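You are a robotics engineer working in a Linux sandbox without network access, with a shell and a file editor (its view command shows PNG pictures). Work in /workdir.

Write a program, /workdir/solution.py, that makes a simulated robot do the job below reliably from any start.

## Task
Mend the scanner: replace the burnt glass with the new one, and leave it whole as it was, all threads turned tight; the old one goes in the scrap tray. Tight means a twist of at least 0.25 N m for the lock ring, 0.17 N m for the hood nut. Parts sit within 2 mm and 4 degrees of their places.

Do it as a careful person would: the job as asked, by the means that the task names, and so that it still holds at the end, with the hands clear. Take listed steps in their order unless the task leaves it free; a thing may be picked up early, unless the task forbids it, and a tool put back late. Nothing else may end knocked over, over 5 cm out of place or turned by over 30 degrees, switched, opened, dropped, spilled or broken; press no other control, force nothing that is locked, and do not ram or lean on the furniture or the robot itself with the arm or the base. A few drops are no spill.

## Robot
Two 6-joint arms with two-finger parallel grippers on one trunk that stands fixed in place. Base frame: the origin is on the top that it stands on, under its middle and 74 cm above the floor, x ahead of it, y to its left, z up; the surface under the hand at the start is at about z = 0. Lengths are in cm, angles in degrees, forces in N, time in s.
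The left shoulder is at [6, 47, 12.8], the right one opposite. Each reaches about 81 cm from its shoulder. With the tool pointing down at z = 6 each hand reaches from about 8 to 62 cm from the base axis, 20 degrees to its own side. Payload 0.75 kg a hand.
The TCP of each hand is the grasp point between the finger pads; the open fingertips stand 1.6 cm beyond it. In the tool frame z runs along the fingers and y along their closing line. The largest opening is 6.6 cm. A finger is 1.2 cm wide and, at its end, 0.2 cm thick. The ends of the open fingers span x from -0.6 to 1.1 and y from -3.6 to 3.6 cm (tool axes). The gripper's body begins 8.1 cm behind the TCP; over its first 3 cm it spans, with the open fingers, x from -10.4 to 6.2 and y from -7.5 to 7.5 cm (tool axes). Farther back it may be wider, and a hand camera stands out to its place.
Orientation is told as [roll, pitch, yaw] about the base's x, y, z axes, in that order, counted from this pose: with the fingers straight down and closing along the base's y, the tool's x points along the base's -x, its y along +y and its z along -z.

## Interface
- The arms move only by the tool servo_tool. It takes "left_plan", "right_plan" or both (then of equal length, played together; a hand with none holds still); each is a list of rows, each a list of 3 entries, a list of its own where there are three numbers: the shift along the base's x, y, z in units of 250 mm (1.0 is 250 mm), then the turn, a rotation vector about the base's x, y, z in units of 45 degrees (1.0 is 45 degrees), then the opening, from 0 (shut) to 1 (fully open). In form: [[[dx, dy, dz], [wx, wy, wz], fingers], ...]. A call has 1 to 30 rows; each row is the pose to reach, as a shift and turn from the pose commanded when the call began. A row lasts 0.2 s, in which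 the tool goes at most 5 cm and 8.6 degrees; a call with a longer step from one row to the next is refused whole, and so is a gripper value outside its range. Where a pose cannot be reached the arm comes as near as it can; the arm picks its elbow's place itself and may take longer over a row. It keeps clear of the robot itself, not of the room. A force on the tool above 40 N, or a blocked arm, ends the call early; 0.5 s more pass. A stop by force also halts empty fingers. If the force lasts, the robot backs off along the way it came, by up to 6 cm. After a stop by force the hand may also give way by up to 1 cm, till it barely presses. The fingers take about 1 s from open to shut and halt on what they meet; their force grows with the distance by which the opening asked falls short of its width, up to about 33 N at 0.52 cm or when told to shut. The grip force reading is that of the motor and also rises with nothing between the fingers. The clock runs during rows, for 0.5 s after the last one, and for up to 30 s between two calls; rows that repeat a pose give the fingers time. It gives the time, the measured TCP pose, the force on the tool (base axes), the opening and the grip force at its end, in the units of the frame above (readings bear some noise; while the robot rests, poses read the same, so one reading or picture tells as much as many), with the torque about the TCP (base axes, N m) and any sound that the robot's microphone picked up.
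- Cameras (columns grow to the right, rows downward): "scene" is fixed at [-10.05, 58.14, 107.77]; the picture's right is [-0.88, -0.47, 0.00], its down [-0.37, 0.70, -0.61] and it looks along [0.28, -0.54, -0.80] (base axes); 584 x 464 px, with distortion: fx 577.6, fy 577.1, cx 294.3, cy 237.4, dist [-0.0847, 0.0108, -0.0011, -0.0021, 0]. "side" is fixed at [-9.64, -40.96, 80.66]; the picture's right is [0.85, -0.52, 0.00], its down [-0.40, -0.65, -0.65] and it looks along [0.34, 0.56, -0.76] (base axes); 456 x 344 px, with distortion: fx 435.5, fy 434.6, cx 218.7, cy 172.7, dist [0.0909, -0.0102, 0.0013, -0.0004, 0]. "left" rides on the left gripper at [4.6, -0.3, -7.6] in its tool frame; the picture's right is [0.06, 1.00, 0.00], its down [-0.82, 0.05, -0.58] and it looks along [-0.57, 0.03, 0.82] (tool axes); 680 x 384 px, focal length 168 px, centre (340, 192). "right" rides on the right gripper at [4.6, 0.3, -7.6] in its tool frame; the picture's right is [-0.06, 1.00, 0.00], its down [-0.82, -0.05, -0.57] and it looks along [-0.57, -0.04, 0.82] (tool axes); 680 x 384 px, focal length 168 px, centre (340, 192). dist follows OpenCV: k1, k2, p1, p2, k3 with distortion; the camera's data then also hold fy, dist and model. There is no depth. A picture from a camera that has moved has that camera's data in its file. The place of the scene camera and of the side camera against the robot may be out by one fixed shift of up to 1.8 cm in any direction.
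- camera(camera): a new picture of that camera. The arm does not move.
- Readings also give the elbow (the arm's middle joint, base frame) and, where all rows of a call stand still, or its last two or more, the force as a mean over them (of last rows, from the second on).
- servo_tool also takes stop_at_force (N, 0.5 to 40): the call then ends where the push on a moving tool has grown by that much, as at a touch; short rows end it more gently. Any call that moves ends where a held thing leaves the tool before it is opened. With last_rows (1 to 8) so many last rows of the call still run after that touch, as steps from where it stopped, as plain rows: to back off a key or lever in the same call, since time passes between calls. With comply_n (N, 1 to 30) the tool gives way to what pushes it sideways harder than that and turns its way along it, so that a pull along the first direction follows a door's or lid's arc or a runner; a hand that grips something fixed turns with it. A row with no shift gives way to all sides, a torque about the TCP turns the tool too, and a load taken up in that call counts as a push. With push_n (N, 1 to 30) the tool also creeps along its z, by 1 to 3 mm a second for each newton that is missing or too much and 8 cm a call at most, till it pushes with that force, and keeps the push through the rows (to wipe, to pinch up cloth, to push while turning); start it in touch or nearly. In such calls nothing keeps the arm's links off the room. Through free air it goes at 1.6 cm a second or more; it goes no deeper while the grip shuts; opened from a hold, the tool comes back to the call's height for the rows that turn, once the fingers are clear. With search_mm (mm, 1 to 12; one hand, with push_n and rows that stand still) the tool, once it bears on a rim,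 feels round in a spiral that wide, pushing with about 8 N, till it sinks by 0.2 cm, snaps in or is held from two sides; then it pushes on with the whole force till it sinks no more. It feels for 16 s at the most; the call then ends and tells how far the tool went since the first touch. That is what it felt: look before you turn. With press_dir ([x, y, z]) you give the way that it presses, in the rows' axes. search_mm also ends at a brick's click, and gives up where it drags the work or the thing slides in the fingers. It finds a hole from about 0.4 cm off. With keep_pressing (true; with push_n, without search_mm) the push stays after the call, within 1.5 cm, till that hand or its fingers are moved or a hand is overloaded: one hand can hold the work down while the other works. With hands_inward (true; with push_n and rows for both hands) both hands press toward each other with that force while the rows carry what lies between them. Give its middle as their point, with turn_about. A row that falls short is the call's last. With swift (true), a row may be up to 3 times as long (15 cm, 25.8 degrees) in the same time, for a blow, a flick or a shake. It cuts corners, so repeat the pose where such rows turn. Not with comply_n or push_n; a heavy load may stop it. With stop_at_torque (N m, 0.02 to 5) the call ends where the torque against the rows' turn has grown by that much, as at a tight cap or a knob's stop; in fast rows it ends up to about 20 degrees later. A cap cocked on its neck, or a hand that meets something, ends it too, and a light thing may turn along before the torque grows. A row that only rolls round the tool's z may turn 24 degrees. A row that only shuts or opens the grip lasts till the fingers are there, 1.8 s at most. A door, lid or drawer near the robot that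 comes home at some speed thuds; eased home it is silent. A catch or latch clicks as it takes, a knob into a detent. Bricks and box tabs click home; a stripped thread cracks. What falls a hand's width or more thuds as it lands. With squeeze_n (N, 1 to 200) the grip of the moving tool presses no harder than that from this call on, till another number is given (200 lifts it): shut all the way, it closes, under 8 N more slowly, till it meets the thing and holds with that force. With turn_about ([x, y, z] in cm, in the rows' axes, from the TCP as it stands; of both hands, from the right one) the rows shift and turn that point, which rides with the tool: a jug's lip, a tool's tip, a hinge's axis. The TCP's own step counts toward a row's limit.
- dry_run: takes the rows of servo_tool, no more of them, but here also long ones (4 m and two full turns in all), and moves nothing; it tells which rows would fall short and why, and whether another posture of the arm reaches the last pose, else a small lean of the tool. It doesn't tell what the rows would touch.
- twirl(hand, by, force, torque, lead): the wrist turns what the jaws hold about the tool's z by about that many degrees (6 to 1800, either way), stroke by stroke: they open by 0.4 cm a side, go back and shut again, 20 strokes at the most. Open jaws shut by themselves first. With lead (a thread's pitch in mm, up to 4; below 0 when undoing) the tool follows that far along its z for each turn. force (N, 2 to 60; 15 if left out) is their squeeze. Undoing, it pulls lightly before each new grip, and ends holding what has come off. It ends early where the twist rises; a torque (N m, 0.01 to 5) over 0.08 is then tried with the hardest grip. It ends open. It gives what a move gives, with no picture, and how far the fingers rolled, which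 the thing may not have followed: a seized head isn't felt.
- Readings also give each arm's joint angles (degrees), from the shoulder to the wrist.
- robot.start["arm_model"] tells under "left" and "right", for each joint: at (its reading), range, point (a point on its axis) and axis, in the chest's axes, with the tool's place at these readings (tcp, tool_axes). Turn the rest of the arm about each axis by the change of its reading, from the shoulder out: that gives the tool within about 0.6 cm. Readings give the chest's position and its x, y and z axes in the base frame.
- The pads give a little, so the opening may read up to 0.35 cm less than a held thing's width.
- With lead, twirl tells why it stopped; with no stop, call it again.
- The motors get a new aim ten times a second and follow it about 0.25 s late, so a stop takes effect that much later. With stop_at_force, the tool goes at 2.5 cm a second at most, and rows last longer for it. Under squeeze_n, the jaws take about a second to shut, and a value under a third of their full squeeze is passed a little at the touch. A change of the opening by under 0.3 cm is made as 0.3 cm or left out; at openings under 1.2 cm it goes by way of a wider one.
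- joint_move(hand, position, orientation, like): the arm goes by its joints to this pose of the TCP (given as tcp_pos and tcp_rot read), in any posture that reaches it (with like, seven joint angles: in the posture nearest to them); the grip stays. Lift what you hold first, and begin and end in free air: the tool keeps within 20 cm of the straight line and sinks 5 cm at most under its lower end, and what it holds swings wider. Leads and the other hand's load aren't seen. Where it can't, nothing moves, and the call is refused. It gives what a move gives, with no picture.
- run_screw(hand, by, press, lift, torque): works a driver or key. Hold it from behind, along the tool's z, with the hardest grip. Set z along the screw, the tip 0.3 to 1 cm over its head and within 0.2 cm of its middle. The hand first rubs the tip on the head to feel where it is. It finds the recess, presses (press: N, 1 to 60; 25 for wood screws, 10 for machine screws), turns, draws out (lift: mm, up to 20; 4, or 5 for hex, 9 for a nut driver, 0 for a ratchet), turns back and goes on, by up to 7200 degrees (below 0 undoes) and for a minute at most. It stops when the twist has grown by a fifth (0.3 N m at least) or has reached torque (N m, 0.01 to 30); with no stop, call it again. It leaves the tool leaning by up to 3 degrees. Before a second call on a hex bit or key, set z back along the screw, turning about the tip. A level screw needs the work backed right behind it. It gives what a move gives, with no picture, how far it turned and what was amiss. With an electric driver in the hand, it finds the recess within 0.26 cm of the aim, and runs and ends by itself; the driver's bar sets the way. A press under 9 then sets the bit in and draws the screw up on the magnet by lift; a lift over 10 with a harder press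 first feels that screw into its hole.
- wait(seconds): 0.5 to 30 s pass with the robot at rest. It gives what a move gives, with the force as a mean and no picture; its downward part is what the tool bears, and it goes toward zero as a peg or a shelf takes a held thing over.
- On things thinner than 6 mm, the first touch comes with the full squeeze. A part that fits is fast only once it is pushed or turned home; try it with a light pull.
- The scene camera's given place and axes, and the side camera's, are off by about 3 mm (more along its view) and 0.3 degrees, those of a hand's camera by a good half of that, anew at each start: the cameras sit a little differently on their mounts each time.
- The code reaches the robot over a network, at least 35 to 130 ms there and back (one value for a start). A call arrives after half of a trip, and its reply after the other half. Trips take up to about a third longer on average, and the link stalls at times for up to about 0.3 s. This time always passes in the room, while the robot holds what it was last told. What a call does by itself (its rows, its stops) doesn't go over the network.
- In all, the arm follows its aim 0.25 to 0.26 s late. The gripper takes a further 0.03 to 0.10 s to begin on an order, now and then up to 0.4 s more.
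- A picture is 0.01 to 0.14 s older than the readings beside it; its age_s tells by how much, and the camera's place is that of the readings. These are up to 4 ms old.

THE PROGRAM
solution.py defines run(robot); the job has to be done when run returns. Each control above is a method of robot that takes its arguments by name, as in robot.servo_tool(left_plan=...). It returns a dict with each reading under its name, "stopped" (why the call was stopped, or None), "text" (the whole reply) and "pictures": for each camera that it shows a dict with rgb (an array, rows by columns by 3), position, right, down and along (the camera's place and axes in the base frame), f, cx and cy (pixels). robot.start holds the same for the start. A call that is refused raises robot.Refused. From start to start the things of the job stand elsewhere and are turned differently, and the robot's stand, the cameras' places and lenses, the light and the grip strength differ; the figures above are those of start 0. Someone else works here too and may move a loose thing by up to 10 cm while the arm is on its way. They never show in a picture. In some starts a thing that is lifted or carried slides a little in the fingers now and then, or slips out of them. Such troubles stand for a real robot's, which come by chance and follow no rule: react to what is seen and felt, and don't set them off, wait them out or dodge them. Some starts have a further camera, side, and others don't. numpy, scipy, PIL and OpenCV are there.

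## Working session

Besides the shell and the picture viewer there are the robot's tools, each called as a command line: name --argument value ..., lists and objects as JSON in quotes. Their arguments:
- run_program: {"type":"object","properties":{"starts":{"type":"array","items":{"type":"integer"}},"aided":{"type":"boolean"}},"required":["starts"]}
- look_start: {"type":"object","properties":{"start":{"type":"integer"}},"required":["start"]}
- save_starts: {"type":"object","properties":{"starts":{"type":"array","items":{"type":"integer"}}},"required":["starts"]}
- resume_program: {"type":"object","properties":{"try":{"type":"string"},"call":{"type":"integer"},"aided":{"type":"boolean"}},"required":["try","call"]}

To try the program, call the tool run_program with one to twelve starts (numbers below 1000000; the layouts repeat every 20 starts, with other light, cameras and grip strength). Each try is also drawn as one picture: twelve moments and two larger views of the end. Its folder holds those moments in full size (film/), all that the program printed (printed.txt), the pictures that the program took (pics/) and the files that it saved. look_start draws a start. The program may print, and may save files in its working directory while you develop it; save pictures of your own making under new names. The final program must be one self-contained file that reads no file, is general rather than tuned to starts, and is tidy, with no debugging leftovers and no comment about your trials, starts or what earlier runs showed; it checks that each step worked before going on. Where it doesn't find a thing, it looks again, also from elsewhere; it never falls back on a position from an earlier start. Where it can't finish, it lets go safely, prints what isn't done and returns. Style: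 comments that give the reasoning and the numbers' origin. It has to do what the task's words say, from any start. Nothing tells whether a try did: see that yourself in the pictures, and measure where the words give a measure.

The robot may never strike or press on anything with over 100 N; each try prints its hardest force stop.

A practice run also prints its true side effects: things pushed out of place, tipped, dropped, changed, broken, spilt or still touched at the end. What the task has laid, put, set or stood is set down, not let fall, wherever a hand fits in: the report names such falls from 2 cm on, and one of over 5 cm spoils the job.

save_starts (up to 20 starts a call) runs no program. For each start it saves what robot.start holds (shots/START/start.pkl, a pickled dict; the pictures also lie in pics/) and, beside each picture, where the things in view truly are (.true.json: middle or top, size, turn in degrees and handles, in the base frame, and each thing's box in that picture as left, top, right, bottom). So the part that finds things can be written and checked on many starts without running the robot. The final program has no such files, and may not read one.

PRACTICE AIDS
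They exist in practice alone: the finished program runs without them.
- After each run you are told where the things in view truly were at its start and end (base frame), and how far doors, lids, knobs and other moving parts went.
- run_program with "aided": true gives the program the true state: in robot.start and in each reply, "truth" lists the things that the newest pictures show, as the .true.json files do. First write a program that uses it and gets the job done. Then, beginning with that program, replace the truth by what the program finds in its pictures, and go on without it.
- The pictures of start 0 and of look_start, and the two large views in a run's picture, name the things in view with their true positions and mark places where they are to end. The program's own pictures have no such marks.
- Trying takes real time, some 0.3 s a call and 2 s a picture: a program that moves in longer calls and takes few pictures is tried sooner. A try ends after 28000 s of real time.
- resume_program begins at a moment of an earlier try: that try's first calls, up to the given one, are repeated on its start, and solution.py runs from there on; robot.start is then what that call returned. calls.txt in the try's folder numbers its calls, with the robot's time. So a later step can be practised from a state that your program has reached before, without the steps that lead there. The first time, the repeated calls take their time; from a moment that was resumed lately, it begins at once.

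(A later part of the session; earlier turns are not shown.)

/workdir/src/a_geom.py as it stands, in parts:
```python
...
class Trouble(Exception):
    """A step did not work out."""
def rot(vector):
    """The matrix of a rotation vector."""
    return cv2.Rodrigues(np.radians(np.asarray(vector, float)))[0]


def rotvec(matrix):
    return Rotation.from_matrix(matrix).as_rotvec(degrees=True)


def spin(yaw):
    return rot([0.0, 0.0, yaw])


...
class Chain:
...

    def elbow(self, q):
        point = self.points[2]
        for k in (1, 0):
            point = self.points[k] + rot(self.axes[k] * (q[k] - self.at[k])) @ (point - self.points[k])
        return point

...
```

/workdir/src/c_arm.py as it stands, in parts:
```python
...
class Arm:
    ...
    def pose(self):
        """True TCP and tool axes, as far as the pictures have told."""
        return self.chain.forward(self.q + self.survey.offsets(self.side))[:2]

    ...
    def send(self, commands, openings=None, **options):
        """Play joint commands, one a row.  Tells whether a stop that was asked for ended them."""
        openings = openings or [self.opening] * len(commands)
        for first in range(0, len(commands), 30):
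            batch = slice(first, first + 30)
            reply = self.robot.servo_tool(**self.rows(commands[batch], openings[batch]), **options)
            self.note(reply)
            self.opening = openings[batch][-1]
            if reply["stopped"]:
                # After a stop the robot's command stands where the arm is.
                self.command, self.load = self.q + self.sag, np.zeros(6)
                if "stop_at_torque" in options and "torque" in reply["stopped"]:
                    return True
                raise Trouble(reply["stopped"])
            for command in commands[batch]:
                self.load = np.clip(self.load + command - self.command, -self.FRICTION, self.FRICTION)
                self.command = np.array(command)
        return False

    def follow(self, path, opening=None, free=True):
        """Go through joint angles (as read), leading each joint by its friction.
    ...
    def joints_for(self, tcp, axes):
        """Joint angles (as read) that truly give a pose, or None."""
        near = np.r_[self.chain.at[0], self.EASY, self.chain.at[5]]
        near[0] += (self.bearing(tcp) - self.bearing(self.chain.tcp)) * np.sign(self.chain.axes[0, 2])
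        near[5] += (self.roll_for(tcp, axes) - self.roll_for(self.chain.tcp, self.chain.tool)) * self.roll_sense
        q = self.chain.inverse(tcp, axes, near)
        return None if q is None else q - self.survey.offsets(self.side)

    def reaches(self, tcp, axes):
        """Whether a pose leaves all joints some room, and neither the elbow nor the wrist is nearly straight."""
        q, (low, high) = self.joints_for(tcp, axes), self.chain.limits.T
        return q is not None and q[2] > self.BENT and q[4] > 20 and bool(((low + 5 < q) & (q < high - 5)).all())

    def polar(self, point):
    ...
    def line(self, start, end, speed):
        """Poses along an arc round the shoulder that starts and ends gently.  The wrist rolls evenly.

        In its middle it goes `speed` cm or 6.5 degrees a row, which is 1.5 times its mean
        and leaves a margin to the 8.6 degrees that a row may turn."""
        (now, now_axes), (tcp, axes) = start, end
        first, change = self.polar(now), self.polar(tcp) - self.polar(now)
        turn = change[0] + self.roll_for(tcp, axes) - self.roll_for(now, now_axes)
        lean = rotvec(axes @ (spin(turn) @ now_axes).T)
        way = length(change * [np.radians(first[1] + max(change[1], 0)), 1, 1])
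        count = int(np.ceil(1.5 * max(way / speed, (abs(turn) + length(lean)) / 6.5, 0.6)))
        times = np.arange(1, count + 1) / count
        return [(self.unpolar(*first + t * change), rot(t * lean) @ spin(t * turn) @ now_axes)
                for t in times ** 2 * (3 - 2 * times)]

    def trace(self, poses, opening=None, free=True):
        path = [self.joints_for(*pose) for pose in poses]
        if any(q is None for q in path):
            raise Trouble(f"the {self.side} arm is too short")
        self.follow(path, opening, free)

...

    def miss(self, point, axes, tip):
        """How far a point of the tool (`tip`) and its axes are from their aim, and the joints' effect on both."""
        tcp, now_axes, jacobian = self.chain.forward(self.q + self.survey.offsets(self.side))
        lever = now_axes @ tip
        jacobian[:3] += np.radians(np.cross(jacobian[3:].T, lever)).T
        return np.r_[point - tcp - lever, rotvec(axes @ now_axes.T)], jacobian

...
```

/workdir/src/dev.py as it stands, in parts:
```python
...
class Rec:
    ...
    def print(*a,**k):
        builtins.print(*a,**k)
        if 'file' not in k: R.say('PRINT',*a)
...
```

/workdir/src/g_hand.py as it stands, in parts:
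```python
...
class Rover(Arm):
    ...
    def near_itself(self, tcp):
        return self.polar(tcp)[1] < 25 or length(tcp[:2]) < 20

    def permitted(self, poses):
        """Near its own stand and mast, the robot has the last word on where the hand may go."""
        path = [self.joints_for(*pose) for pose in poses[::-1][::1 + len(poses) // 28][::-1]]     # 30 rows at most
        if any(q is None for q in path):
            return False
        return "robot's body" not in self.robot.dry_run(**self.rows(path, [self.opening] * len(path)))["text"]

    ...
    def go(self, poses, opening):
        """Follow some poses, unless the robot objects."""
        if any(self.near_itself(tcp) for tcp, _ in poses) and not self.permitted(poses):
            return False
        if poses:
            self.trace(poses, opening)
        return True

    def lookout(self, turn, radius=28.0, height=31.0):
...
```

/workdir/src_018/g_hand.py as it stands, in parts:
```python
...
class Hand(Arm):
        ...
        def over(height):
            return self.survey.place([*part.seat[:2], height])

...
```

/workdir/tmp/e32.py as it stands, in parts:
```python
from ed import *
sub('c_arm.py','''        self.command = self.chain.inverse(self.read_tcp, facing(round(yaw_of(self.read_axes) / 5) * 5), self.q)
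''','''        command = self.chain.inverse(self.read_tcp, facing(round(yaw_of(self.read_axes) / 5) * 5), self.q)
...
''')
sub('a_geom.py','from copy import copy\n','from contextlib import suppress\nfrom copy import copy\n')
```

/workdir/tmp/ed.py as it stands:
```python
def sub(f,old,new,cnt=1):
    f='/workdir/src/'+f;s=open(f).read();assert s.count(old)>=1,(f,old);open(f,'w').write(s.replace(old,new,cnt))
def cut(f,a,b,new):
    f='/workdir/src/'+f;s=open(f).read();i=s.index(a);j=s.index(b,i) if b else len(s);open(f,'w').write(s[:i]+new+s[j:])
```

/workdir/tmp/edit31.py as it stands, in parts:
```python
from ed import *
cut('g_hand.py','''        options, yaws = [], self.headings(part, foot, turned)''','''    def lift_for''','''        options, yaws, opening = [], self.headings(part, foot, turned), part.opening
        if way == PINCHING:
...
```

```bash
cd /workdir; cat src/f_room.py; cat src/e_parts.py
```

```text
# ---------------------------------------------------------------------------------------- The room

GRID = 0.25                                   # the table within the arms' reach is mapped in squares of this size
TABLE = np.stack(np.meshgrid(np.arange(-12, 72, GRID), np.arange(-52, 52, GRID), indexing="ij"), -1)


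def plane(view, colour, z):
    """A colour's map over the table, were it all at one height."""
    return sample(colour, view.project(np.dstack([TABLE, np.full(TABLE.shape[:2], z)])), outside=0)[..., 0]


def match(view, probes, yaws=(0,), z=0.0, near=None, where=True):
    """Score, foot and axes of the pose at which a pattern of coloured points fits a view best.

    A probe is a colour, a weight (below 0 where that colour must not be) and points.
    Of places that fit about as well, the one `near` the last known is taken."""
    rows, columns = TABLE.shape[:2]
    score, pad = np.zeros((len(yaws), rows, columns), np.float32), int(30 / GRID)
    for colour, weight, points in probes:
        seen = view.paint(colour) * (view.hidden == 0)
        for height in set(points[:, 2]):
            level = np.pad(plane(view, seen, z + height), pad) * np.float32(weight / len(points))
            for layer, yaw in zip(score, yaws):
                for i, j, _ in np.round(points[points[:, 2] == height] @ spin(yaw).T / GRID).astype(int) + pad:
                    layer += level[i:i + rows, j:j + columns]
    far = 0.0 if near is None else 0.015 * np.linalg.norm(TABLE - near[:2], axis=2)
    score = np.where(where, score, -1.0)
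    k, i, j = np.unravel_index((score - far).argmax(), score.shape)
    return float(score[k, i, j]), np.r_[TABLE[i, j], z], spin(yaws[k])


def border(x, y, z):
    return hull_rim(box(x, y, z), 1.5)


def on_leaflet(across, up):
    """Points in the plane of the leaflet's face, which is 42 wide, and whose top is 26.5 high and 14.7 back."""
    return np.array([[z * 14.7 / 26.5, y, max(z, 0.0)] for y in across for z in up])


def blob_for(shape):
    """Probes for a part's colour however it lies.  It fills half of its disc then, which is weighted up."""
    middle = [0, 0, shape.height / 2]
    disc = np.vstack([circle(middle, share * shape.girth, count) for share, count in ((0.3, 6), (0.6, 12), (0.9, 18))])
    return [(shape.colour, 1.8, disc), (shape.colour, -1.8, circle(middle, shape.reach + 1.3))]


# Each pattern has points just inside of a thing's outline, and about a centimetre outside of it.
GLASS_PROBES = [("brass", 1.0, circle([0, 0, 1.5], 1.54)), ("brass", -1.0, circle([0, 0, 1.5], 2.57))]
SCANNER_PROBES = [("brass", 0.5, np.vstack([circle([0, y, 9.4], 0.75, 8) for y in (-STUD_Y, STUD_Y)])),
                  ("black", 0.5, border(PLATE_X - 0.5, PLATE_Y - 0.5, PLATE_Z)),
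                  ("black", -0.5, border(PLATE_X + 1.0, PLATE_Y + 1.0, PLATE_Z))]
TRAY_PROBES = [("red", 1.0, np.vstack([border(6.1, 4.6, 2.6), border(3.5, 2.0, 0.4)])),
               ("red", -1.0, border(7.6, 6.1, 2.6))]
ALONG, RUNGS = np.arange(-20, 21, 4), np.arange(0.7, 26, 5)
LEAFLET_PROBES = [("paper", 1.0, np.vstack([on_leaflet(ALONG, RUNGS), on_leaflet(ALONG, [0.7]),
                                            on_leaflet([-20.3, 20.3], RUNGS)])),
                  ("paper", -0.7, np.vstack([on_leaflet(ALONG, [-1.5, 27.5]), on_leaflet([-22, 22], RUNGS)])),
                  ("table", 0.3, on_leaflet(ALONG, [-2.0]))]


def column(*rings):
    """A convex body from rings (x, y, z, radius)."""
    return np.vstack([circle(ring[:3], ring[3], 12) for ring in rings])


class Thing:
    """Something in the room: convex bodies in its own frame, and its pose (None until it is found)."""

    def __init__(self, name, bodies, probes=None, yaws=(0,), sure=0.75, foot=None):
        self.name, self.bodies = name, bodies
        self.probes, self.yaws, self.sure = probes, yaws, sure   # how to look for it, and the score of a good match
        self.planes = [np.unique(ConvexHull(body[::1 + len(body) // 40]).equations.round(3), axis=0) for body in bodies]
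        self.foot, self.axes, self.lost = foot, np.eye(3), foot is None

    def solids(self):
        return [body @ self.axes.T + self.foot for body in self.bodies]

    def top(self):
        return np.vstack(self.solids())[:, 2].max()

    def distance(self, points):
        """No more than the distance of each point from the thing."""
        local = (points - self.foot) @ self.axes
        return np.min([(local @ planes[:, :3].T + planes[:, 3]).max(-1) for planes in self.planes], 0)


class Part(Thing):
    """A part of the scanner, and how it is handled.

    seat     where its foot comes to rest (on a thread: at its start), in the scanner's frame
    gates    the heights of what it has to pass on the way there
    grip     the TCP's height over its foot
    opening  and squeeze are those of the fingers
    tight    the height of its foot at the end of its thread, if it has one
    twist    the torque that the task asks for there"""

    def __init__(self, name, shape, seat, gates, grip, opening, squeeze, tight=None, twist=0.0, mounted=True):
        super().__init__(name, shape.bodies, GLASS_PROBES if shape is GLASS else None, sure=0.55)
        self.shape, self.seat, self.gates = shape, np.array(seat, float), gates
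        self.grip, self.opening, self.squeeze = grip, opening, squeeze
        self.wide = min(opening + 1.0, FULL_OPEN)                        # an opening that takes it from any side
        self.tight, self.twist = tight, twist
        self.mounted, self.lost = mounted, not mounted
        self.place = self.seat * [1, 1, 0] + (tight or seat[2]) * UP     # its foot while it is mounted
        self.dropped = False                  # whether it may lie anyhow
        self.decoys = []                      # places where something else had its colour
        self.grasp = None                     # the tool's heading against it and its lean, if it is not round

    def middle(self):
        return self.foot + self.axes @ self.shape.centre

    def waist(self):
        return self.foot + self.shape.waist * self.axes[:, 2]


class Room:
    """What stands on the table, and where there is room.  Sizes were measured in pictures."""

    def __init__(self, robot, survey):
        self.robot, self.survey = robot, survey
        self.scanner = Thing("scanner", [np.vstack([box(4.6, 10.4, 0), box(4.6, 8.8, PLATE_Z)])],
                             SCANNER_PROBES, range(-90, 90, 5))
        self.posts = Thing("barrel and studs", [column((0, 0, 6, 2.3), (0, 0, 7.8, 2.3))]
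                           + [column((0, y, 6, 0.3), (0, y, 7.5, 0.3)) for y in (-STUD_Y, STUD_Y)])
        self.tray = Thing("scrap tray", [np.vstack([box(6.5, 5.0, 0), box(6.5, 5.0, 2.6)])],
                          TRAY_PROBES, range(-90, 90, 6))
        self.leaflet = Thing("leaflet", [np.vstack([on_leaflet([-21, 21], [0, 26.5]), box(9.7, 21, 0) + [9.7, 0, 0]])],
                             LEAFLET_PROBES, range(-44, 45, 2))
        # The robot's own mast leans back from its foot; each arm stands on a plate.
        bodies = [column((0, 0, 0, 5), (0, 0, 10, 5)), column((-1, 0, 10, 2.5), (-10, 0, 45, 2.5))]
        for side in ("left", "right"):
            x, y, _ = robot.start["arm_model"][side]["point"][1]
            bodies += [column((x, y, 0, 11.5), (x, y, 2, 11.5)), column((x, y, 0, 7), (x, y, 16, 6))]
        self.body = Thing("robot", bodies, foot=np.zeros(3))
        # The scanner is screwed down 40 cm from the wall behind it and 65 cm from the one to its right.
        self.walls = Thing("walls", [np.vstack([box(20, 150, z) + [60, 0, 0] for z in (-20, 150)]),
                                     np.vstack([box(150, 20, z) - [0, 85, 0] for z in (-20, 150)])])
        self.parts = []
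        self.green = np.zeros(TABLE.shape[:2], bool)      # where the bare table has been seen

    def things(self, *but):
        """All whose place is known.  What is mounted follows the survey."""
        if self.scanner.foot is not None:
            self.scanner.foot = self.posts.foot = self.walls.foot = self.survey.place([0, 0, 0])
            self.scanner.axes = self.posts.axes = self.survey.axes
            for part in self.parts:
                if part.mounted:
                    part.foot, part.axes = self.survey.place(part.place), self.survey.axes
        things = self.scanner, self.posts, self.tray, self.leaflet, self.body, self.walls, *self.parts
        return [thing for thing in things if thing.foot is not None and thing not in but]

    def clearance(self, points, *but):
        """The least distance of each set of points from all things."""
        return np.min([thing.distance(points).min(-1) for thing in self.things(*but)], 0)

    def bed(self, part, foot):
        """What a part lies on or in.  The fingers have to come close to that."""
        if self.on_seat(part, foot):
            return [self.scanner, self.posts] + [other for other in self.parts if other.mounted]
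        return [self.scanner] if self.over_scanner(foot) else [self.tray] if self.in_tray(foot) else []

    def floor(self, point):
        """The height of what is under a point: the scanner's top, the tray's floor or the table."""
        return PLATE_Z if self.over_scanner(point, 0.5) and point[2] > 4 else 0.4 if self.in_tray(point) else 0.0

    def on_scanner(self):
        """All solids that stand on the scanner's top."""
        return [solid for thing in self.things() if self.over_scanner(thing.foot)
                for solid in thing.solids() if solid[:, 2].min() > 1]

    def over_scanner(self, point, margin=0.0):
        off = np.abs((point - self.survey.place([0, 0, 0])) @ self.survey.axes)
        return bool((off[:2] - margin < [PLATE_X, PLATE_Y]).all())

    def in_tray(self, point):
        return bool((np.abs((point - self.tray.foot) @ self.tray.axes) < [6.0, 4.5, 2.5]).all())

    def on_seat(self, part, foot):
        return length((foot - self.survey.place(part.seat))[:2]) < 0.8 and foot[2] > PLATE_Z - 0.5

    def on_thread(self, part):
        """Whether a part is on its thread or may be, having fallen onto it."""
        upright = part.foot[2] < part.seat[2] + 0.3 and tilt_of(part.axes) < 6
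        return part.mounted or upright and self.on_seat(part, part.foot)

    def fixed_views(self):
        for camera in ("scene", "side"):
            if camera in self.robot.start["pictures"]:
                yield View(self.robot.camera(camera=camera)["pictures"][camera])

    def note_table(self, view):
        self.green |= plane(view, view.paint("table"), 0.0) > 0.5

    @staticmethod
    def without(view, others):
        """A copy of a view in which some things count as hidden, with a margin for their doubtful places."""
        masked, mask = copy(view), np.zeros_like(view.hidden)
        for solid in [solid for other in others for solid in other.solids()]:
            view.cover(mask, solid)
        masked.hidden = cv2.dilate(mask, np.ones((9, 9), np.uint8)) | view.hidden
        return masked

    def doubles(self, part):
        """The things that have a part's colour.  The leaflet shows them all."""
        alike = {SEAL: [self.tray], HOOD: [self.body]}.get(part.shape, [])
        return [self.leaflet, *alike] + [other for other in self.things(part)
                                         if other in self.parts and other.shape.colour == part.shape.colour]

    def spot(self, thing, view):
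        """Score, foot and axes of a thing's best match in a view, away from all else that is known."""
        if thing in self.parts and thing.dropped:
            return self.spot_fallen(thing, view)
        others = () if thing in (self.scanner, self.leaflet) else self.things(thing, self.body, self.walls)
        return match(self.without(view, others), thing.probes, thing.yaws, near=thing.foot)

    def spot_fallen(self, part, view):
        """The same for a part that may lie anyhow, on the scanner or within 7 cm of where the table shows."""
        fresh = cv2.distanceTransform(np.uint8(~self.green), cv2.DIST_L2, 3) * GRID < 7
        for decoy in part.decoys:
            fresh &= np.linalg.norm(TABLE - decoy[:2], axis=2) > 3
        off = np.abs((TABLE - self.survey.state[:2]) @ self.survey.axes[:2, :2])
        aloft = (off < [PLATE_X + 0.5, PLATE_Y + 0.5]).all(2)
        view = self.without(view, self.doubles(part))
        found = [match(view, blob_for(part.shape), z=PLATE_Z + 0.5, near=part.foot, where=fresh & aloft)]
        # What shows against the scanner's top lies on it, not behind it.
        view.cover(view.hidden, self.survey.place(box(PLATE_X, PLATE_Y, PLATE_Z)))
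        found.append(match(view, blob_for(part.shape), near=part.foot, where=fresh & ~aloft))
        return max(found, key=lambda found: found[0])

    def accept(self, thing, foot, axes):
        """Take a match for a thing's pose."""
        if thing is self.scanner:
            self.survey.state[:3] = *foot[:2], yaw_of(axes)
        elif thing in self.parts:             # a patch of colour does not tell how it is turned
            axes = spin(yaw_of(thing.axes))
        elif thing.foot is not None:          # all things look the same half a turn on
            axes = spin(yaw_of(thing.axes) + wrap(yaw_of(axes) - yaw_of(thing.axes), 180))
        thing.foot, thing.axes, thing.lost = foot, axes, False

    def free_places(self, part):
        """Feet of the places, 1.5 cm apart, where the table was seen bare under and round a part."""
        bare = cv2.distanceTransform(self.green.astype(np.uint8), cv2.DIST_L2, 3) * GRID
        feet = TABLE[::6, ::6][bare[::6, ::6] > min(part.shape.reach, 4.0) + 1.0]
        return np.c_[feet, np.zeros(len(feet))]


# ---------------------------------------------------------------------------------------- The parts' shapes

def rim(radius, z, y=0.0):
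    return circle([0.0, y, z], radius, int(16 + 20 * radius))


def round_hull(points, flat, spacing):
    """Evenly spaced points round the convex outline that some points have when flattened, and its normals."""
    order = cv2.convexHull(flat.astype(np.float32), returnPoints=False)[:, 0]
    order = np.r_[order, order[0]]
    edges = np.diff(flat[order], axis=0)
    run = np.r_[0, np.cumsum(np.linalg.norm(edges, axis=1))]
    at = np.arange(0, run[-1], min(spacing, run[-1] / 24))
    edges = edges[np.searchsorted(run, at, "right") - 1]
    return (np.stack([np.interp(at, run, values) for values in points[order].T], 1),
            np.c_[edges[:, 1], -edges[:, 0]] / np.linalg.norm(edges, axis=1)[:, None])


def hull_rim(points, spacing=0.3):
    return round_hull(points, points[:, :2], spacing)[0]


def depth_outside(pixels, others):
    """How far pixels lie outside of the convex outline of others (below 0: inside)."""
    hull = cv2.convexHull(others.astype(np.float32))[:, 0]
    edges = np.roll(hull, -1, 0) - hull
    normals = np.c_[edges[:, 1], -edges[:, 0]] / (np.linalg.norm(edges, axis=1)[:, None] + 1e-9)
    return (pixels @ normals.T - (hull * normals).sum(1)).max(1)


class Shape:
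    """A part in its own frame, whose origin is the middle of its foot.

    It is made of convex bodies and has a bore, all given by their rims from the top down.
    The bore's wall shows its colour to some depth.  The fingers take the part by its waist, a height."""

    def __init__(self, colour, bodies, bore, depth, waist):
        self.colour, self.bodies, self.waist = colour, [np.vstack(rims) for rims in bodies], waist
        self.bores = [[edge for edge in rims if abs(edge[0, 2] - rims[0][0, 2]) <= depth]
                      for rims in (bore, bore[::-1])]                           # from above and from below
        self.points = np.vstack(self.bodies)
        self.height = self.points[:, 2].max()
        self.radius = self.points[self.points[:, 2] == self.height, 0].max()    # at its top, where it is gripped
        self.girth = self.points[:, 0].max()                                    # of its widest round body
        self.reach = np.linalg.norm(self.points[:, :2], axis=1).max()           # with the ears of a flange
        self.centre = self.points[:, 2].mean() * UP

    def bottom(self, axes):
        """The height of its lowest point over its foot."""
        return (self.points @ axes[2]).min()

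    def bore(self, view, foot, axes):
        """The rims of the bore that count in a view, the nearest first."""
        return self.bores[0 if (view.position - foot) @ axes[:, 2] > self.waist else 1]

    def contour(self, view, foot, axes):
        """Points on the outline that a view shows, 4 pixels apart, and its normals in the picture."""
        def flat(points):
            return view.project(points @ axes.T + foot)

        found = []
        for body in self.bodies:
            points, normals = round_hull(body, flat(body), 4.0)
            seen = np.min([depth_outside(flat(points), flat(other)) for other in self.bodies], 0) > -0.1
            found.append((points[seen], normals[seen]))
        # Of the bore only the nearest narrow rim is sharp, where one sees past it and through the others.
        bore = self.bore(view, foot, axes)
        for edge in sorted(bore, key=lambda edge: edge[0, 0])[:1]:
            points, normals = round_hull(edge, flat(edge), 4.0)
            seen = np.max([depth_outside(flat(points), flat(other)) for other in bore], 0) < 0.1
            found.append((points[seen], -normals[seen]))
        return [np.vstack(arrays) for arrays in zip(*found)]

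    def draw(self, view, foot, axes):
        """A mask of the pixels that have the part's colour."""
        mask, hole = np.zeros_like(view.hidden), np.full_like(view.hidden, any(self.bores))
        for body in self.bodies:
            view.cover(mask, body @ axes.T + foot)
        for edge in self.bore(view, foot, axes):
            hole &= view.cover(np.zeros_like(mask), edge @ axes.T + foot)
        return mask & ~hole

    def shift_in(self, view, foot, axes, reach):
        """The shift in pixels, up to reach, that lays the part's picture on its colour best, and how well.

        The score is the share of that colour in the part's picture, less its share in a halo round it."""
        mask, colour = self.draw(view, foot, axes), view.paint(self.colour)
        halo = cv2.dilate(mask, np.ones((11, 11), np.uint8)) & ~mask
        free = view.hidden == 0
        if (mask * free).sum() < 30:
            return np.zeros(2), 0.0
        x, y, w, h = cv2.boundingRect(halo)
        windows = [np.pad(np.float32(image), reach)[y:y + h + 2 * reach, x:x + w + 2 * reach]
                   for image in (colour * free, free)]

        def share(area):
            pattern = np.float32(area[y:y + h, x:x + w])
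            coloured, seen = (cv2.matchTemplate(window, pattern, cv2.TM_CCORR) for window in windows)
            return coloured / (seen + 0.1 * area.sum())

        _, best, _, where = cv2.minMaxLoc(share(mask) - share(halo))
        return np.array(where) - reach, best

    def overlap(self, view, foot, axes):
        """How well the part's picture and its colour agree in a view: their common area over their joint area."""
        mask, free = self.draw(view, foot, axes), view.hidden == 0
        colour = view.paint(self.colour) * cv2.dilate(mask, np.ones((21, 21), np.uint8)) * free
        return float((colour * mask).sum() / (np.maximum(colour, mask * free).sum() + 10))

    def edges(self, view, foot, axes, reach):
        """Points of the outline, where a view shows them, their normals, and how far each is to be trusted."""
        points, normals = self.contour(view, foot, axes)
        pixels, colour = view.project(points @ axes.T + foot), view.paint(self.colour)
        if reach > 5:                         # too far to follow edges: shift the whole picture
            return points, pixels + self.shift_in(view, foot, axes, reach)[0], normals, np.ones(len(points))
        free = sample(np.float32(cv2.dilate(view.hidden, np.ones((5, 5), np.uint8))), pixels, outside=1)[:, 0] == 0
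        if not free.any():
            return points[free], pixels[free], normals[free], np.zeros(0)
        points, pixels, normals = points[free], pixels[free], normals[free]
        # The outline is a step of 25 grey levels or more, with the part's colour inside and not outside.
        offsets, inner, outer = profiles(view.rgb, pixels, normals, reach + 1)
        step = np.linalg.norm(outer - inner, axis=2)
        inside = profiles(colour, pixels - normals, normals, reach + 1)[1][..., 0]
        outside = profiles(colour, pixels + normals, normals, reach + 1)[2][..., 0]
        score = np.minimum(step / 25, 1) * inside * (1.25 - outside) * np.exp(-0.5 * (offsets / reach) ** 2)
        offset, _ = peaks(offsets, step, offsets[score.argmax(1)])
        return points, pixels + offset[:, None] * normals, normals, np.minimum(score.max(1) / 0.6, 1)

    def fit(self, view, foot, axes, spread, search, frame=np.eye(3)):
        """Fit the pose to the outline in a view.  Gives foot, axes and a score for outline and colour, from 0 to 1.

        `spread` tells how far the guess may be off: three shifts of the waist and three turns
        about it, along the axes of `frame`.  In the picture it may be `search` pixels off."""
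        waist, spread = foot + self.waist * axes[:, 2], np.array(spread, float)

        def pose(change):
            turned = rot(frame @ change[3:]) @ axes
            return waist + frame @ change[:3] - self.waist * turned[:, 2], turned

        def misfit(change):
            at, turned = pose(change)
            return ((targets - view.project(points @ turned.T + at)) * normals).sum(1)

        change = np.zeros(6)
        for reach in (search, 5, 3, 2, 1.5):
            points, targets, normals, trust = self.edges(view, *pose(change), reach)
            if len(trust) < 12:
                return foot, axes, 0.0
            for k in range(5):
                error = misfit(change)
                slope = np.stack([(error - misfit(change + 1e-3 * unit)) / 1e-3 for unit in np.eye(6)], 1)
                agree = 1 / (1 + (error / (0.3 * reach)) ** 2) if k and reach <= 5 else 1.0
                # Neighbouring points err together, so each counts as good to 1.5 pixels only.
                weight = trust ** 2 * agree / 1.5 ** 2
                change += np.linalg.solve(slope.T @ (slope * weight[:, None]) + np.diag(spread ** -2),
                                          slope.T @ (error * weight) - change / spread ** 2)
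        return *pose(change), float(np.mean(trust * (np.abs(error) < 1.0)) + self.overlap(view, *pose(change))) / 2

    def identify(self, views, middle):
        """Score, foot and axes of the pose that fits some views best, for a part that lies anyhow near a place."""
        def heat(view):
            size = view.focal[0] * self.girth / length(middle - view.position)
            blurred = cv2.GaussianBlur(view.paint(self.colour) * (view.hidden == 0), (0, 0), size)
            return sample(blurred, view.project(grid), outside=0)

        def rough(axes):
            return -sum(self.shift_in(view, middle - axes @ self.centre, axes, 12)[1] for view in views)

        def refined(axes):
            # The cameras' places disagree by some millimetres, so the views are fitted one by one, and averaged.
            foot = middle - axes @ self.centre
            for slack in (10.0, 4.0, 0.5):
                feet, turns, scores = zip(*(self.fit(view, foot, axes, [0.5] * 3 + [slack] * 3, 12) for view in views))
                foot, axes = np.mean(feet, 0), Rotation.from_matrix(turns).mean().as_matrix()
            return np.mean(scores), foot, axes

        # Its middle is where, within 3 cm, all views show the most of its colour.
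        grid = middle + np.stack(np.meshgrid(*[np.arange(-3, 3.1, 0.25)] * 3), -1).reshape(25, -1, 3)
        middle = grid.reshape(-1, 3)[sum(map(heat, views)).argmax()]
        rolls = range(0, 180, 15) if self.reach > 1.5 * self.girth else [0]
        turns = [spin(yaw) @ rot([0, tilt, 0]) @ spin(roll) for tilt in range(0, 181, 30)
                 for yaw in range(0, 360 if tilt % 180 else 1, 30) for roll in rolls[::3 if tilt % 180 else 1]]
        # Top and foot have much the same outline, so each good guess is also tried end for end.
        return max((refined(axes @ rot([0, flip, 0])) for axes in sorted(turns, key=rough)[:3] for flip in (0, 180)),
                   key=lambda fit: fit[0])


# Radii and heights were fitted to outlines in hand-camera pictures.
NUT = Shape("brass", [[rim(1.155, 2.8), rim(1.14, 1.8)], [rim(0.55, 1.8), rim(0.55, 0.0)]],
            bore=[rim(0.29, 2.8), rim(0.29, 0.0)], depth=0.0, waist=2.3)
GLASS = Shape("brass", [[rim(1.77, 1.5), rim(1.74, 0.0)]],
              bore=[rim(1.31, z) for z in (1.5, 1.0, 0.5, 0.0)], depth=0.6, waist=0.75)
BURNT = Shape("brass", [GLASS.bodies], bore=[], depth=0.0, waist=0.75)          # its pane is as brown as brass
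SEAL = Shape("red", [[rim(2.06, 1.0), rim(2.06, 0.0)]],
             bore=[rim(1.28, 1.0), rim(1.28, 0.7), rim(1.82, 0.0)], depth=1.0, waist=0.5)
RING = Shape("blue", [[rim(2.6, 2.5), rim(2.65, 0.0)]],
             bore=[rim(1.42, 2.5), rim(1.42, 2.1), rim(2.27, 0.0)], depth=2.5, waist=1.25)
FLANGE = [hull_rim(np.vstack([rim(3.64, z), rim(1.21, z, STUD_Y), rim(1.21, z, -STUD_Y)])) for z in (0.0, 0.4)]
HOOD = Shape("silver", [FLANGE, [rim(3.2, 0.4), rim(3.25, 3.8), rim(2.1, 5.2)], [rim(2.1, 5.2), rim(2.03, 6.4)]],
             bore=[rim(1.75, 6.4), rim(1.75, 5.2), rim(3.0, 0.0)], depth=1.5, waist=5.8)
```

```bash
cd /workdir; cp -r src src_033; cd tmp; python3 - <<'E'
from ed import *
sub('c_arm.py','''            self.opening = openings[batch][-1]
            if reply["stopped"]:
                # After a stop the robot's command stands where the arm is.
                self.command, self.load = self.q + self.sag, np.zeros(6)
                if "stop_at_torque" in options and "torque" in reply["stopped"]:
                    return True
                raise Trouble(reply["stopped"])
''','''            self.opening = openings[batch][-1]
            stopped = reply["stopped"]
            # Sag, friction and a tight thread together hold a joint back by well under 15 degrees.
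            if not stopped and ("out of reach" in reply["text"] or np.abs(commands[batch][-1] - self.q).max() > 15):
                stopped = f"the {self.side} arm falls short of its aim"
            if stopped:                       # the robot's command then stands where the arm is
                self.command, self.load = self.q + self.sag, np.zeros(6)
                if "stop_at_torque" in options and "torque" in stopped:
                    return True
                raise Trouble(stopped)
''')
sub('c_arm.py','''        """Whether a pose leaves all joints some room, and neither the elbow nor the wrist is nearly straight."""
        q, (low, high) = self.joints_for(tcp, axes), self.chain.limits.T
        return q is not None and q[2] > self.BENT and q[4] > 20 and bool(((low + 5 < q) & (q < high - 5)).all())
''','''        """Whether a pose leaves all joints some room, with the elbow bent, and the wrist bent downwards."""
        q = self.joints_for(tcp, axes)
        return self.chain.permits(q, 5.0) and q[2] > self.BENT and q[4] > 20 and abs(q[3]) < 80
''')
sub('a_geom.py','''    def elbow(self, q):''','''    def permits(self, q, margin):
        """Whether joint angles exist, and keep a margin to their limits."""
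        return q is not None and bool(((self.limits[:, 0] + margin < q) & (q < self.limits[:, 1] - margin)).all())

    def elbow(self, q):''')
sub('c_arm.py','''        lean = rotvec(axes @ (spin(turn) @ now_axes).T)''','''        lean = rotvec((spin(turn) @ now_axes).T @ axes)''')
sub('c_arm.py','''rot(t * lean) @ spin(t * turn) @ now_axes)''','''spin(t * turn) @ now_axes @ rot(t * lean))''')
cut('c_arm.py','''    def trace(self, poses''','''    def miss(''','''    def path(self, poses):
        """Joint angles for poses in a row, or None if a joint would meet its end or the wrist would flip over."""
        path = [self.joints_for(*pose) for pose in poses]
        if all(self.chain.permits(q, 1.0) for q in path) and np.abs(np.diff([self.q, *path], axis=0)).max() < 30:
            return path
        return None

    def move(self, tcp, axes, opening=None, speed=3.5, free=True):
        path = self.path(self.line(self.pose(), (tcp, axes), speed))
        if path is None:
            raise Trouble(f"the {self.side} arm cannot follow its way")
        self.follow(path, opening, free)

''')
sub('g_hand.py','''        """Follow some poses, unless the robot objects."""
        if any(self.near_itself(tcp) for tcp, _ in poses) and not self.permitted(poses):
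            return False
        if poses:
            self.trace(poses, opening)
        return True
''','''        """Follow some poses, unless the joints cannot or the robot objects."""
        if poses:
            path = self.path(poses)
            if path is None or any(self.near_itself(tcp) for tcp, _ in poses) and not self.permitted(poses):
                return False
            self.follow(path, opening)
        return True
''')
sub('d_survey.py','trial','guess',99)
E
grep -n "trace\|guess" ../src/[a-z]_*.py; cat ../src/d_survey.py; cat lib.py | head -30
```

```text
../src/b_view.py:103:def peaks(offsets, step, guess):
../src/b_view.py:104:    """Middle and height of the step that lies within a pixel of each guess."""
../src/b_view.py:105:    near = np.abs(offsets - guess[:, None]) <= 1.0
../src/d_survey.py:63:        def misfit(guess):
../src/d_survey.py:64:            self.aim(view, arm, guess)
../src/e_parts.py:134:        `spread` tells how far the guess may be off: three shifts of the waist and three turns
../src/e_parts.py:185:        # Top and foot have much the same outline, so each good guess is also tried end for end.


class Survey:
    """A Kalman filter for the scanner's place and the errors of the joint readings.

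    The scanner is screwed to the table and its black top is a sharp rectangle.  Each
    picture of it tells where the hand truly is; a fixed offset in each joint carries
    that over to other poses."""

    # Spread of the six offsets and of the camera's turn.  The data sheet gives 2 to 6 degrees at the fingertips.
    ARM = [1.0, 1.0, 1.0, 2.5, 2.5, 2.0, 0.2, 0.2, 0.2]
    DRIFT = np.array([0.03, 0.03, 0.03, 0.06, 0.06, 0.06, 0, 0, 0])   # play in the gears, from picture to picture

    def __init__(self):
        self.state = np.zeros(21)             # the scanner's x, y and yaw; the left arm; the right arm
        self.cov = np.diag(np.array([1.2, 1.2, 3.0] + 2 * self.ARM) ** 2)

    @staticmethod
    def span(side):
        return slice(3, 12) if side == "left" else slice(12, 21)

    def errors(self, side):
        return self.state[self.span(side)]

    def offsets(self, side):
        return self.errors(side)[:6]

    @property
    def axes(self):
        return spin(self.state[2])

    def place(self, points):
        """Points of the scanner's frame in the base frame."""
        return np.asarray(points, float) @ self.axes.T + [*self.state[:2], 0.0]

    def aim(self, view, arm, state):
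        """Set a view's camera pose, in the scanner's frame, for a state."""
        position, axes = arm.camera(state[self.span(arm.side)])
        back = spin(-state[2])
        view.position, view.axes = back @ (position - [*state[:2], 0.0]), back @ axes

    @staticmethod
    def plate_edges(view, solids):
        """The stretches of the top's four edges that a view (in the scanner's frame) shows."""
        hidden = view.hidden.copy()
        for solid in solids:
            view.cover(hidden, solid)
        hidden = cv2.dilate(hidden, np.ones((7, 7), np.uint8)).astype(np.float32)
        hidden[:4] = hidden[-4:] = hidden[:, :4] = hidden[:, -4:] = 1
        corners = box(PLATE_X, PLATE_Y, PLATE_Z)
        for a, b in zip(corners, np.roll(corners, -1, 0)):
            tangent = (b - a) / length(b - a)
            points = a + np.arange(0.3, length(b - a) - 0.29, 0.2)[:, None] * tangent
            beyond = (view.position - a) @ np.cross(tangent, UP)
            if beyond > 0:                    # seen from outside, the black ends at the plate's lower edge
                points = points - PLATE_THICK * UP
            points = points[sample(hidden, view.project(points))[:, 0] == 0]
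            if len(points) >= 8:
                yield points, -tangent

    def absorb(self, view, arm, state, points, targets, normals, noise):
        """The state, its covariance and the misfits once points have been seen on lines in a view."""
        def misfit(guess):
            self.aim(view, arm, guess)
            return ((targets - view.project(points)) * normals).sum(1)

        spread, units = noise, np.eye(len(state))
        for _ in range(4):
            error, slope = misfit(state), np.zeros((len(points), len(state)))
            for k in [0, 1, 2, *range(len(state))[self.span(arm.side)]]:
                slope[:, k] = (error - misfit(state + 1e-3 * units[k])) / 1e-3
            gain = self.cov @ slope.T @ np.linalg.inv(slope @ self.cov @ slope.T + np.diag(spread ** 2))
            state = self.state + gain @ (error + slope @ (state - self.state))
            error = misfit(state)
            spread = noise * np.sqrt(1 + (error / noise / 2) ** 4)       # a false edge loses its say
        cov = self.cov - gain @ slope @ self.cov
        return state, (cov + cov.T) / 2, error

    def update(self, view, arm, solids, rough=None):
        """Correct the state from a hand's view, in which `solids` hide some of the plate.

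        `rough` is the scanner's foot and axes as that view suggests, for a first picture.
        Gives the number of edges that agreed; the view gets its corrected pose."""
        span, state, agreed = self.span(arm.side), self.state, 0
        self.cov[span, span] += np.diag(self.DRIFT ** 2)
        solids = [(solid - self.place([0, 0, 0])) @ self.axes for solid in solids]
        if rough:                             # its corners are good to 3 pixels
            corners = np.repeat(box(PLATE_X, PLATE_Y, PLATE_Z), 2, 0)
            targets = view.project(corners @ rough[1].T + rough[0])
            state = self.absorb(view, arm, state, corners, targets, np.tile(np.eye(2), (4, 1)), np.full(8, 3.0))[0]
        for reach in (9, 4, 2) if rough else (5, 2):
            self.aim(view, arm, state)
            seen = []
            for points, tangent in self.plate_edges(view, solids):
                pixels, normals = view.outward(points, tangent)
                edge = straight_edge(view, pixels, normals, reach)
                for end, offset in zip((0, -1), edge[0] if edge else ()):
                    # Blur makes the black look 0.2 pixels larger.  A long edge is good to 0.3 pixels.
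                    seen.append((points[end], pixels[end] + (offset - 0.2) * normals[end], normals[end],
                                 np.hypot(0.3, 0.8 / np.sqrt(edge[1]))))
            if not seen:
                agreed = 0
                break
            points, targets, normals, noise = map(np.array, zip(*seen))
            state, cov, error = self.absorb(view, arm, state, points, targets, normals, noise)
            agreed = int((np.abs(error) < 2.5 * noise).reshape(-1, 2).all(1).sum())
        if agreed >= (3 if rough else 2):
            self.state, self.cov = state, cov
        view.position, view.axes = arm.camera(self.errors(arm.side))
        return agreed
import sys;sys.path.insert(0,'/workdir')
import pickle,numpy as np,cv2,glob
from solution import *
np.set_printoptions(suppress=True,linewidth=200,precision=2)
def load(f):
    f=f if f.startswith('/') else '/workdir/runs/'+f
    f=f[:-4] if f.endswith(('.png','.pkl')) else f
    d=pickle.load(open(f+'.pkl','rb'));rgb=cv2.imread(f+'.png')[...,::-1]
    pic=dict(rgb=rgb,f=168.4,cx=340.,cy=192.)
    v=View(pic,d['position'],d['axes']);v.hidden=finger_mask(pic,d['mount'],d['width']);d['pic']=pic
    return v,d
def ortho(v,c,z,half,res):
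    g=np.arange(-half,half,res);X,Y=np.meshgrid(g,-g)
    P=np.stack([X+c[0],Y+c[1],0*X+z],-1)
    return cv2.remap(v.rgb,v.project(P).astype(np.float32),None,cv2.INTER_CUBIC)
def show(im,gain=1.6): return (255*np.clip(im[...,::-1]/255.*gain,0,1)**.8).astype(np.uint8).copy()
def sheet(ims,cols,out='/workdir/tmp/m.png'):
    h=max(i.shape[0] for i in ims); w=max(i.shape[1] for i in ims);rows=-(-len(ims)//cols)
    W=np.zeros((h*rows,w*cols,3),np.uint8)
    for k,i in enumerate(ims): W[(k//cols)*h:(k//cols)*h+i.shape[0],(k%cols)*w:(k%cols)*w+i.shape[1]]=i
    cv2.imwrite(out,W)
def cyl(c,*rs): return np.vstack([circle([c[0],c[1],z],r) for r,z in rs])
def overlay(v,c,crop=(190,20,490,300),sc=2,solids=()):
    x0,y0,x1,y1=crop;im=cv2.resize(show(v.rgb[y0:y1,x0:x1]),None,fx=sc,fy=sc,interpolation=cv2.INTER_CUBIC)
    C=np.array([[-1,-1,1],[1,-1,1],[1,1,1],[-1,1,1]])*[PLATE_X,PLATE_Y,PLATE_Z]+[c[0],c[1],0]
    P=np.vstack([a+np.linspace(0,1,40)[:,None]*(b-a) for a,b in zip(C,np.roll(C,-1,0))]+[[[c[0],c[1]+y,z] for y in(-7,7) for z in(6.6,7.6)]])
    for p in v.project(P): cv2.circle(im,tuple(np.round(((p-[x0,y0]+.5)*sc-.5)*16).clip(-1e5,1e5).astype(int).tolist()),12,(255,0,255),-1,cv2.LINE_AA,4)
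    return im
```

```bash
cd /workdir/tmp; python3 - <<'E'
# largest gap between integrated command and reading in past runs: only roll lag in torque turns matters
import pickle,glob,numpy as np,re
mx=[]
for f in sorted(glob.glob('../runs/032_*/log.txt')):
    prev=None;lag=0;best=0
    for l in open(f):
        m=re.search(r'turn (-?\d+) (\w+) roll (-?[\d.]+)',l)
        if m:
            a,st,r=int(m[1]),m[2],float(m[3])
            if a==-4 and prev is not None: lag+=4+(r-prev);best=max(best,lag)
            else: lag=0
            prev=r
    mx.append(round(best,1))
print(mx)
E
```

```text
[2.6, 3.3, 2.6, 2.2, 2.2, 2.3, 1.9, 2.4, 4.1, 2.1, 2.4, 2.1]
```

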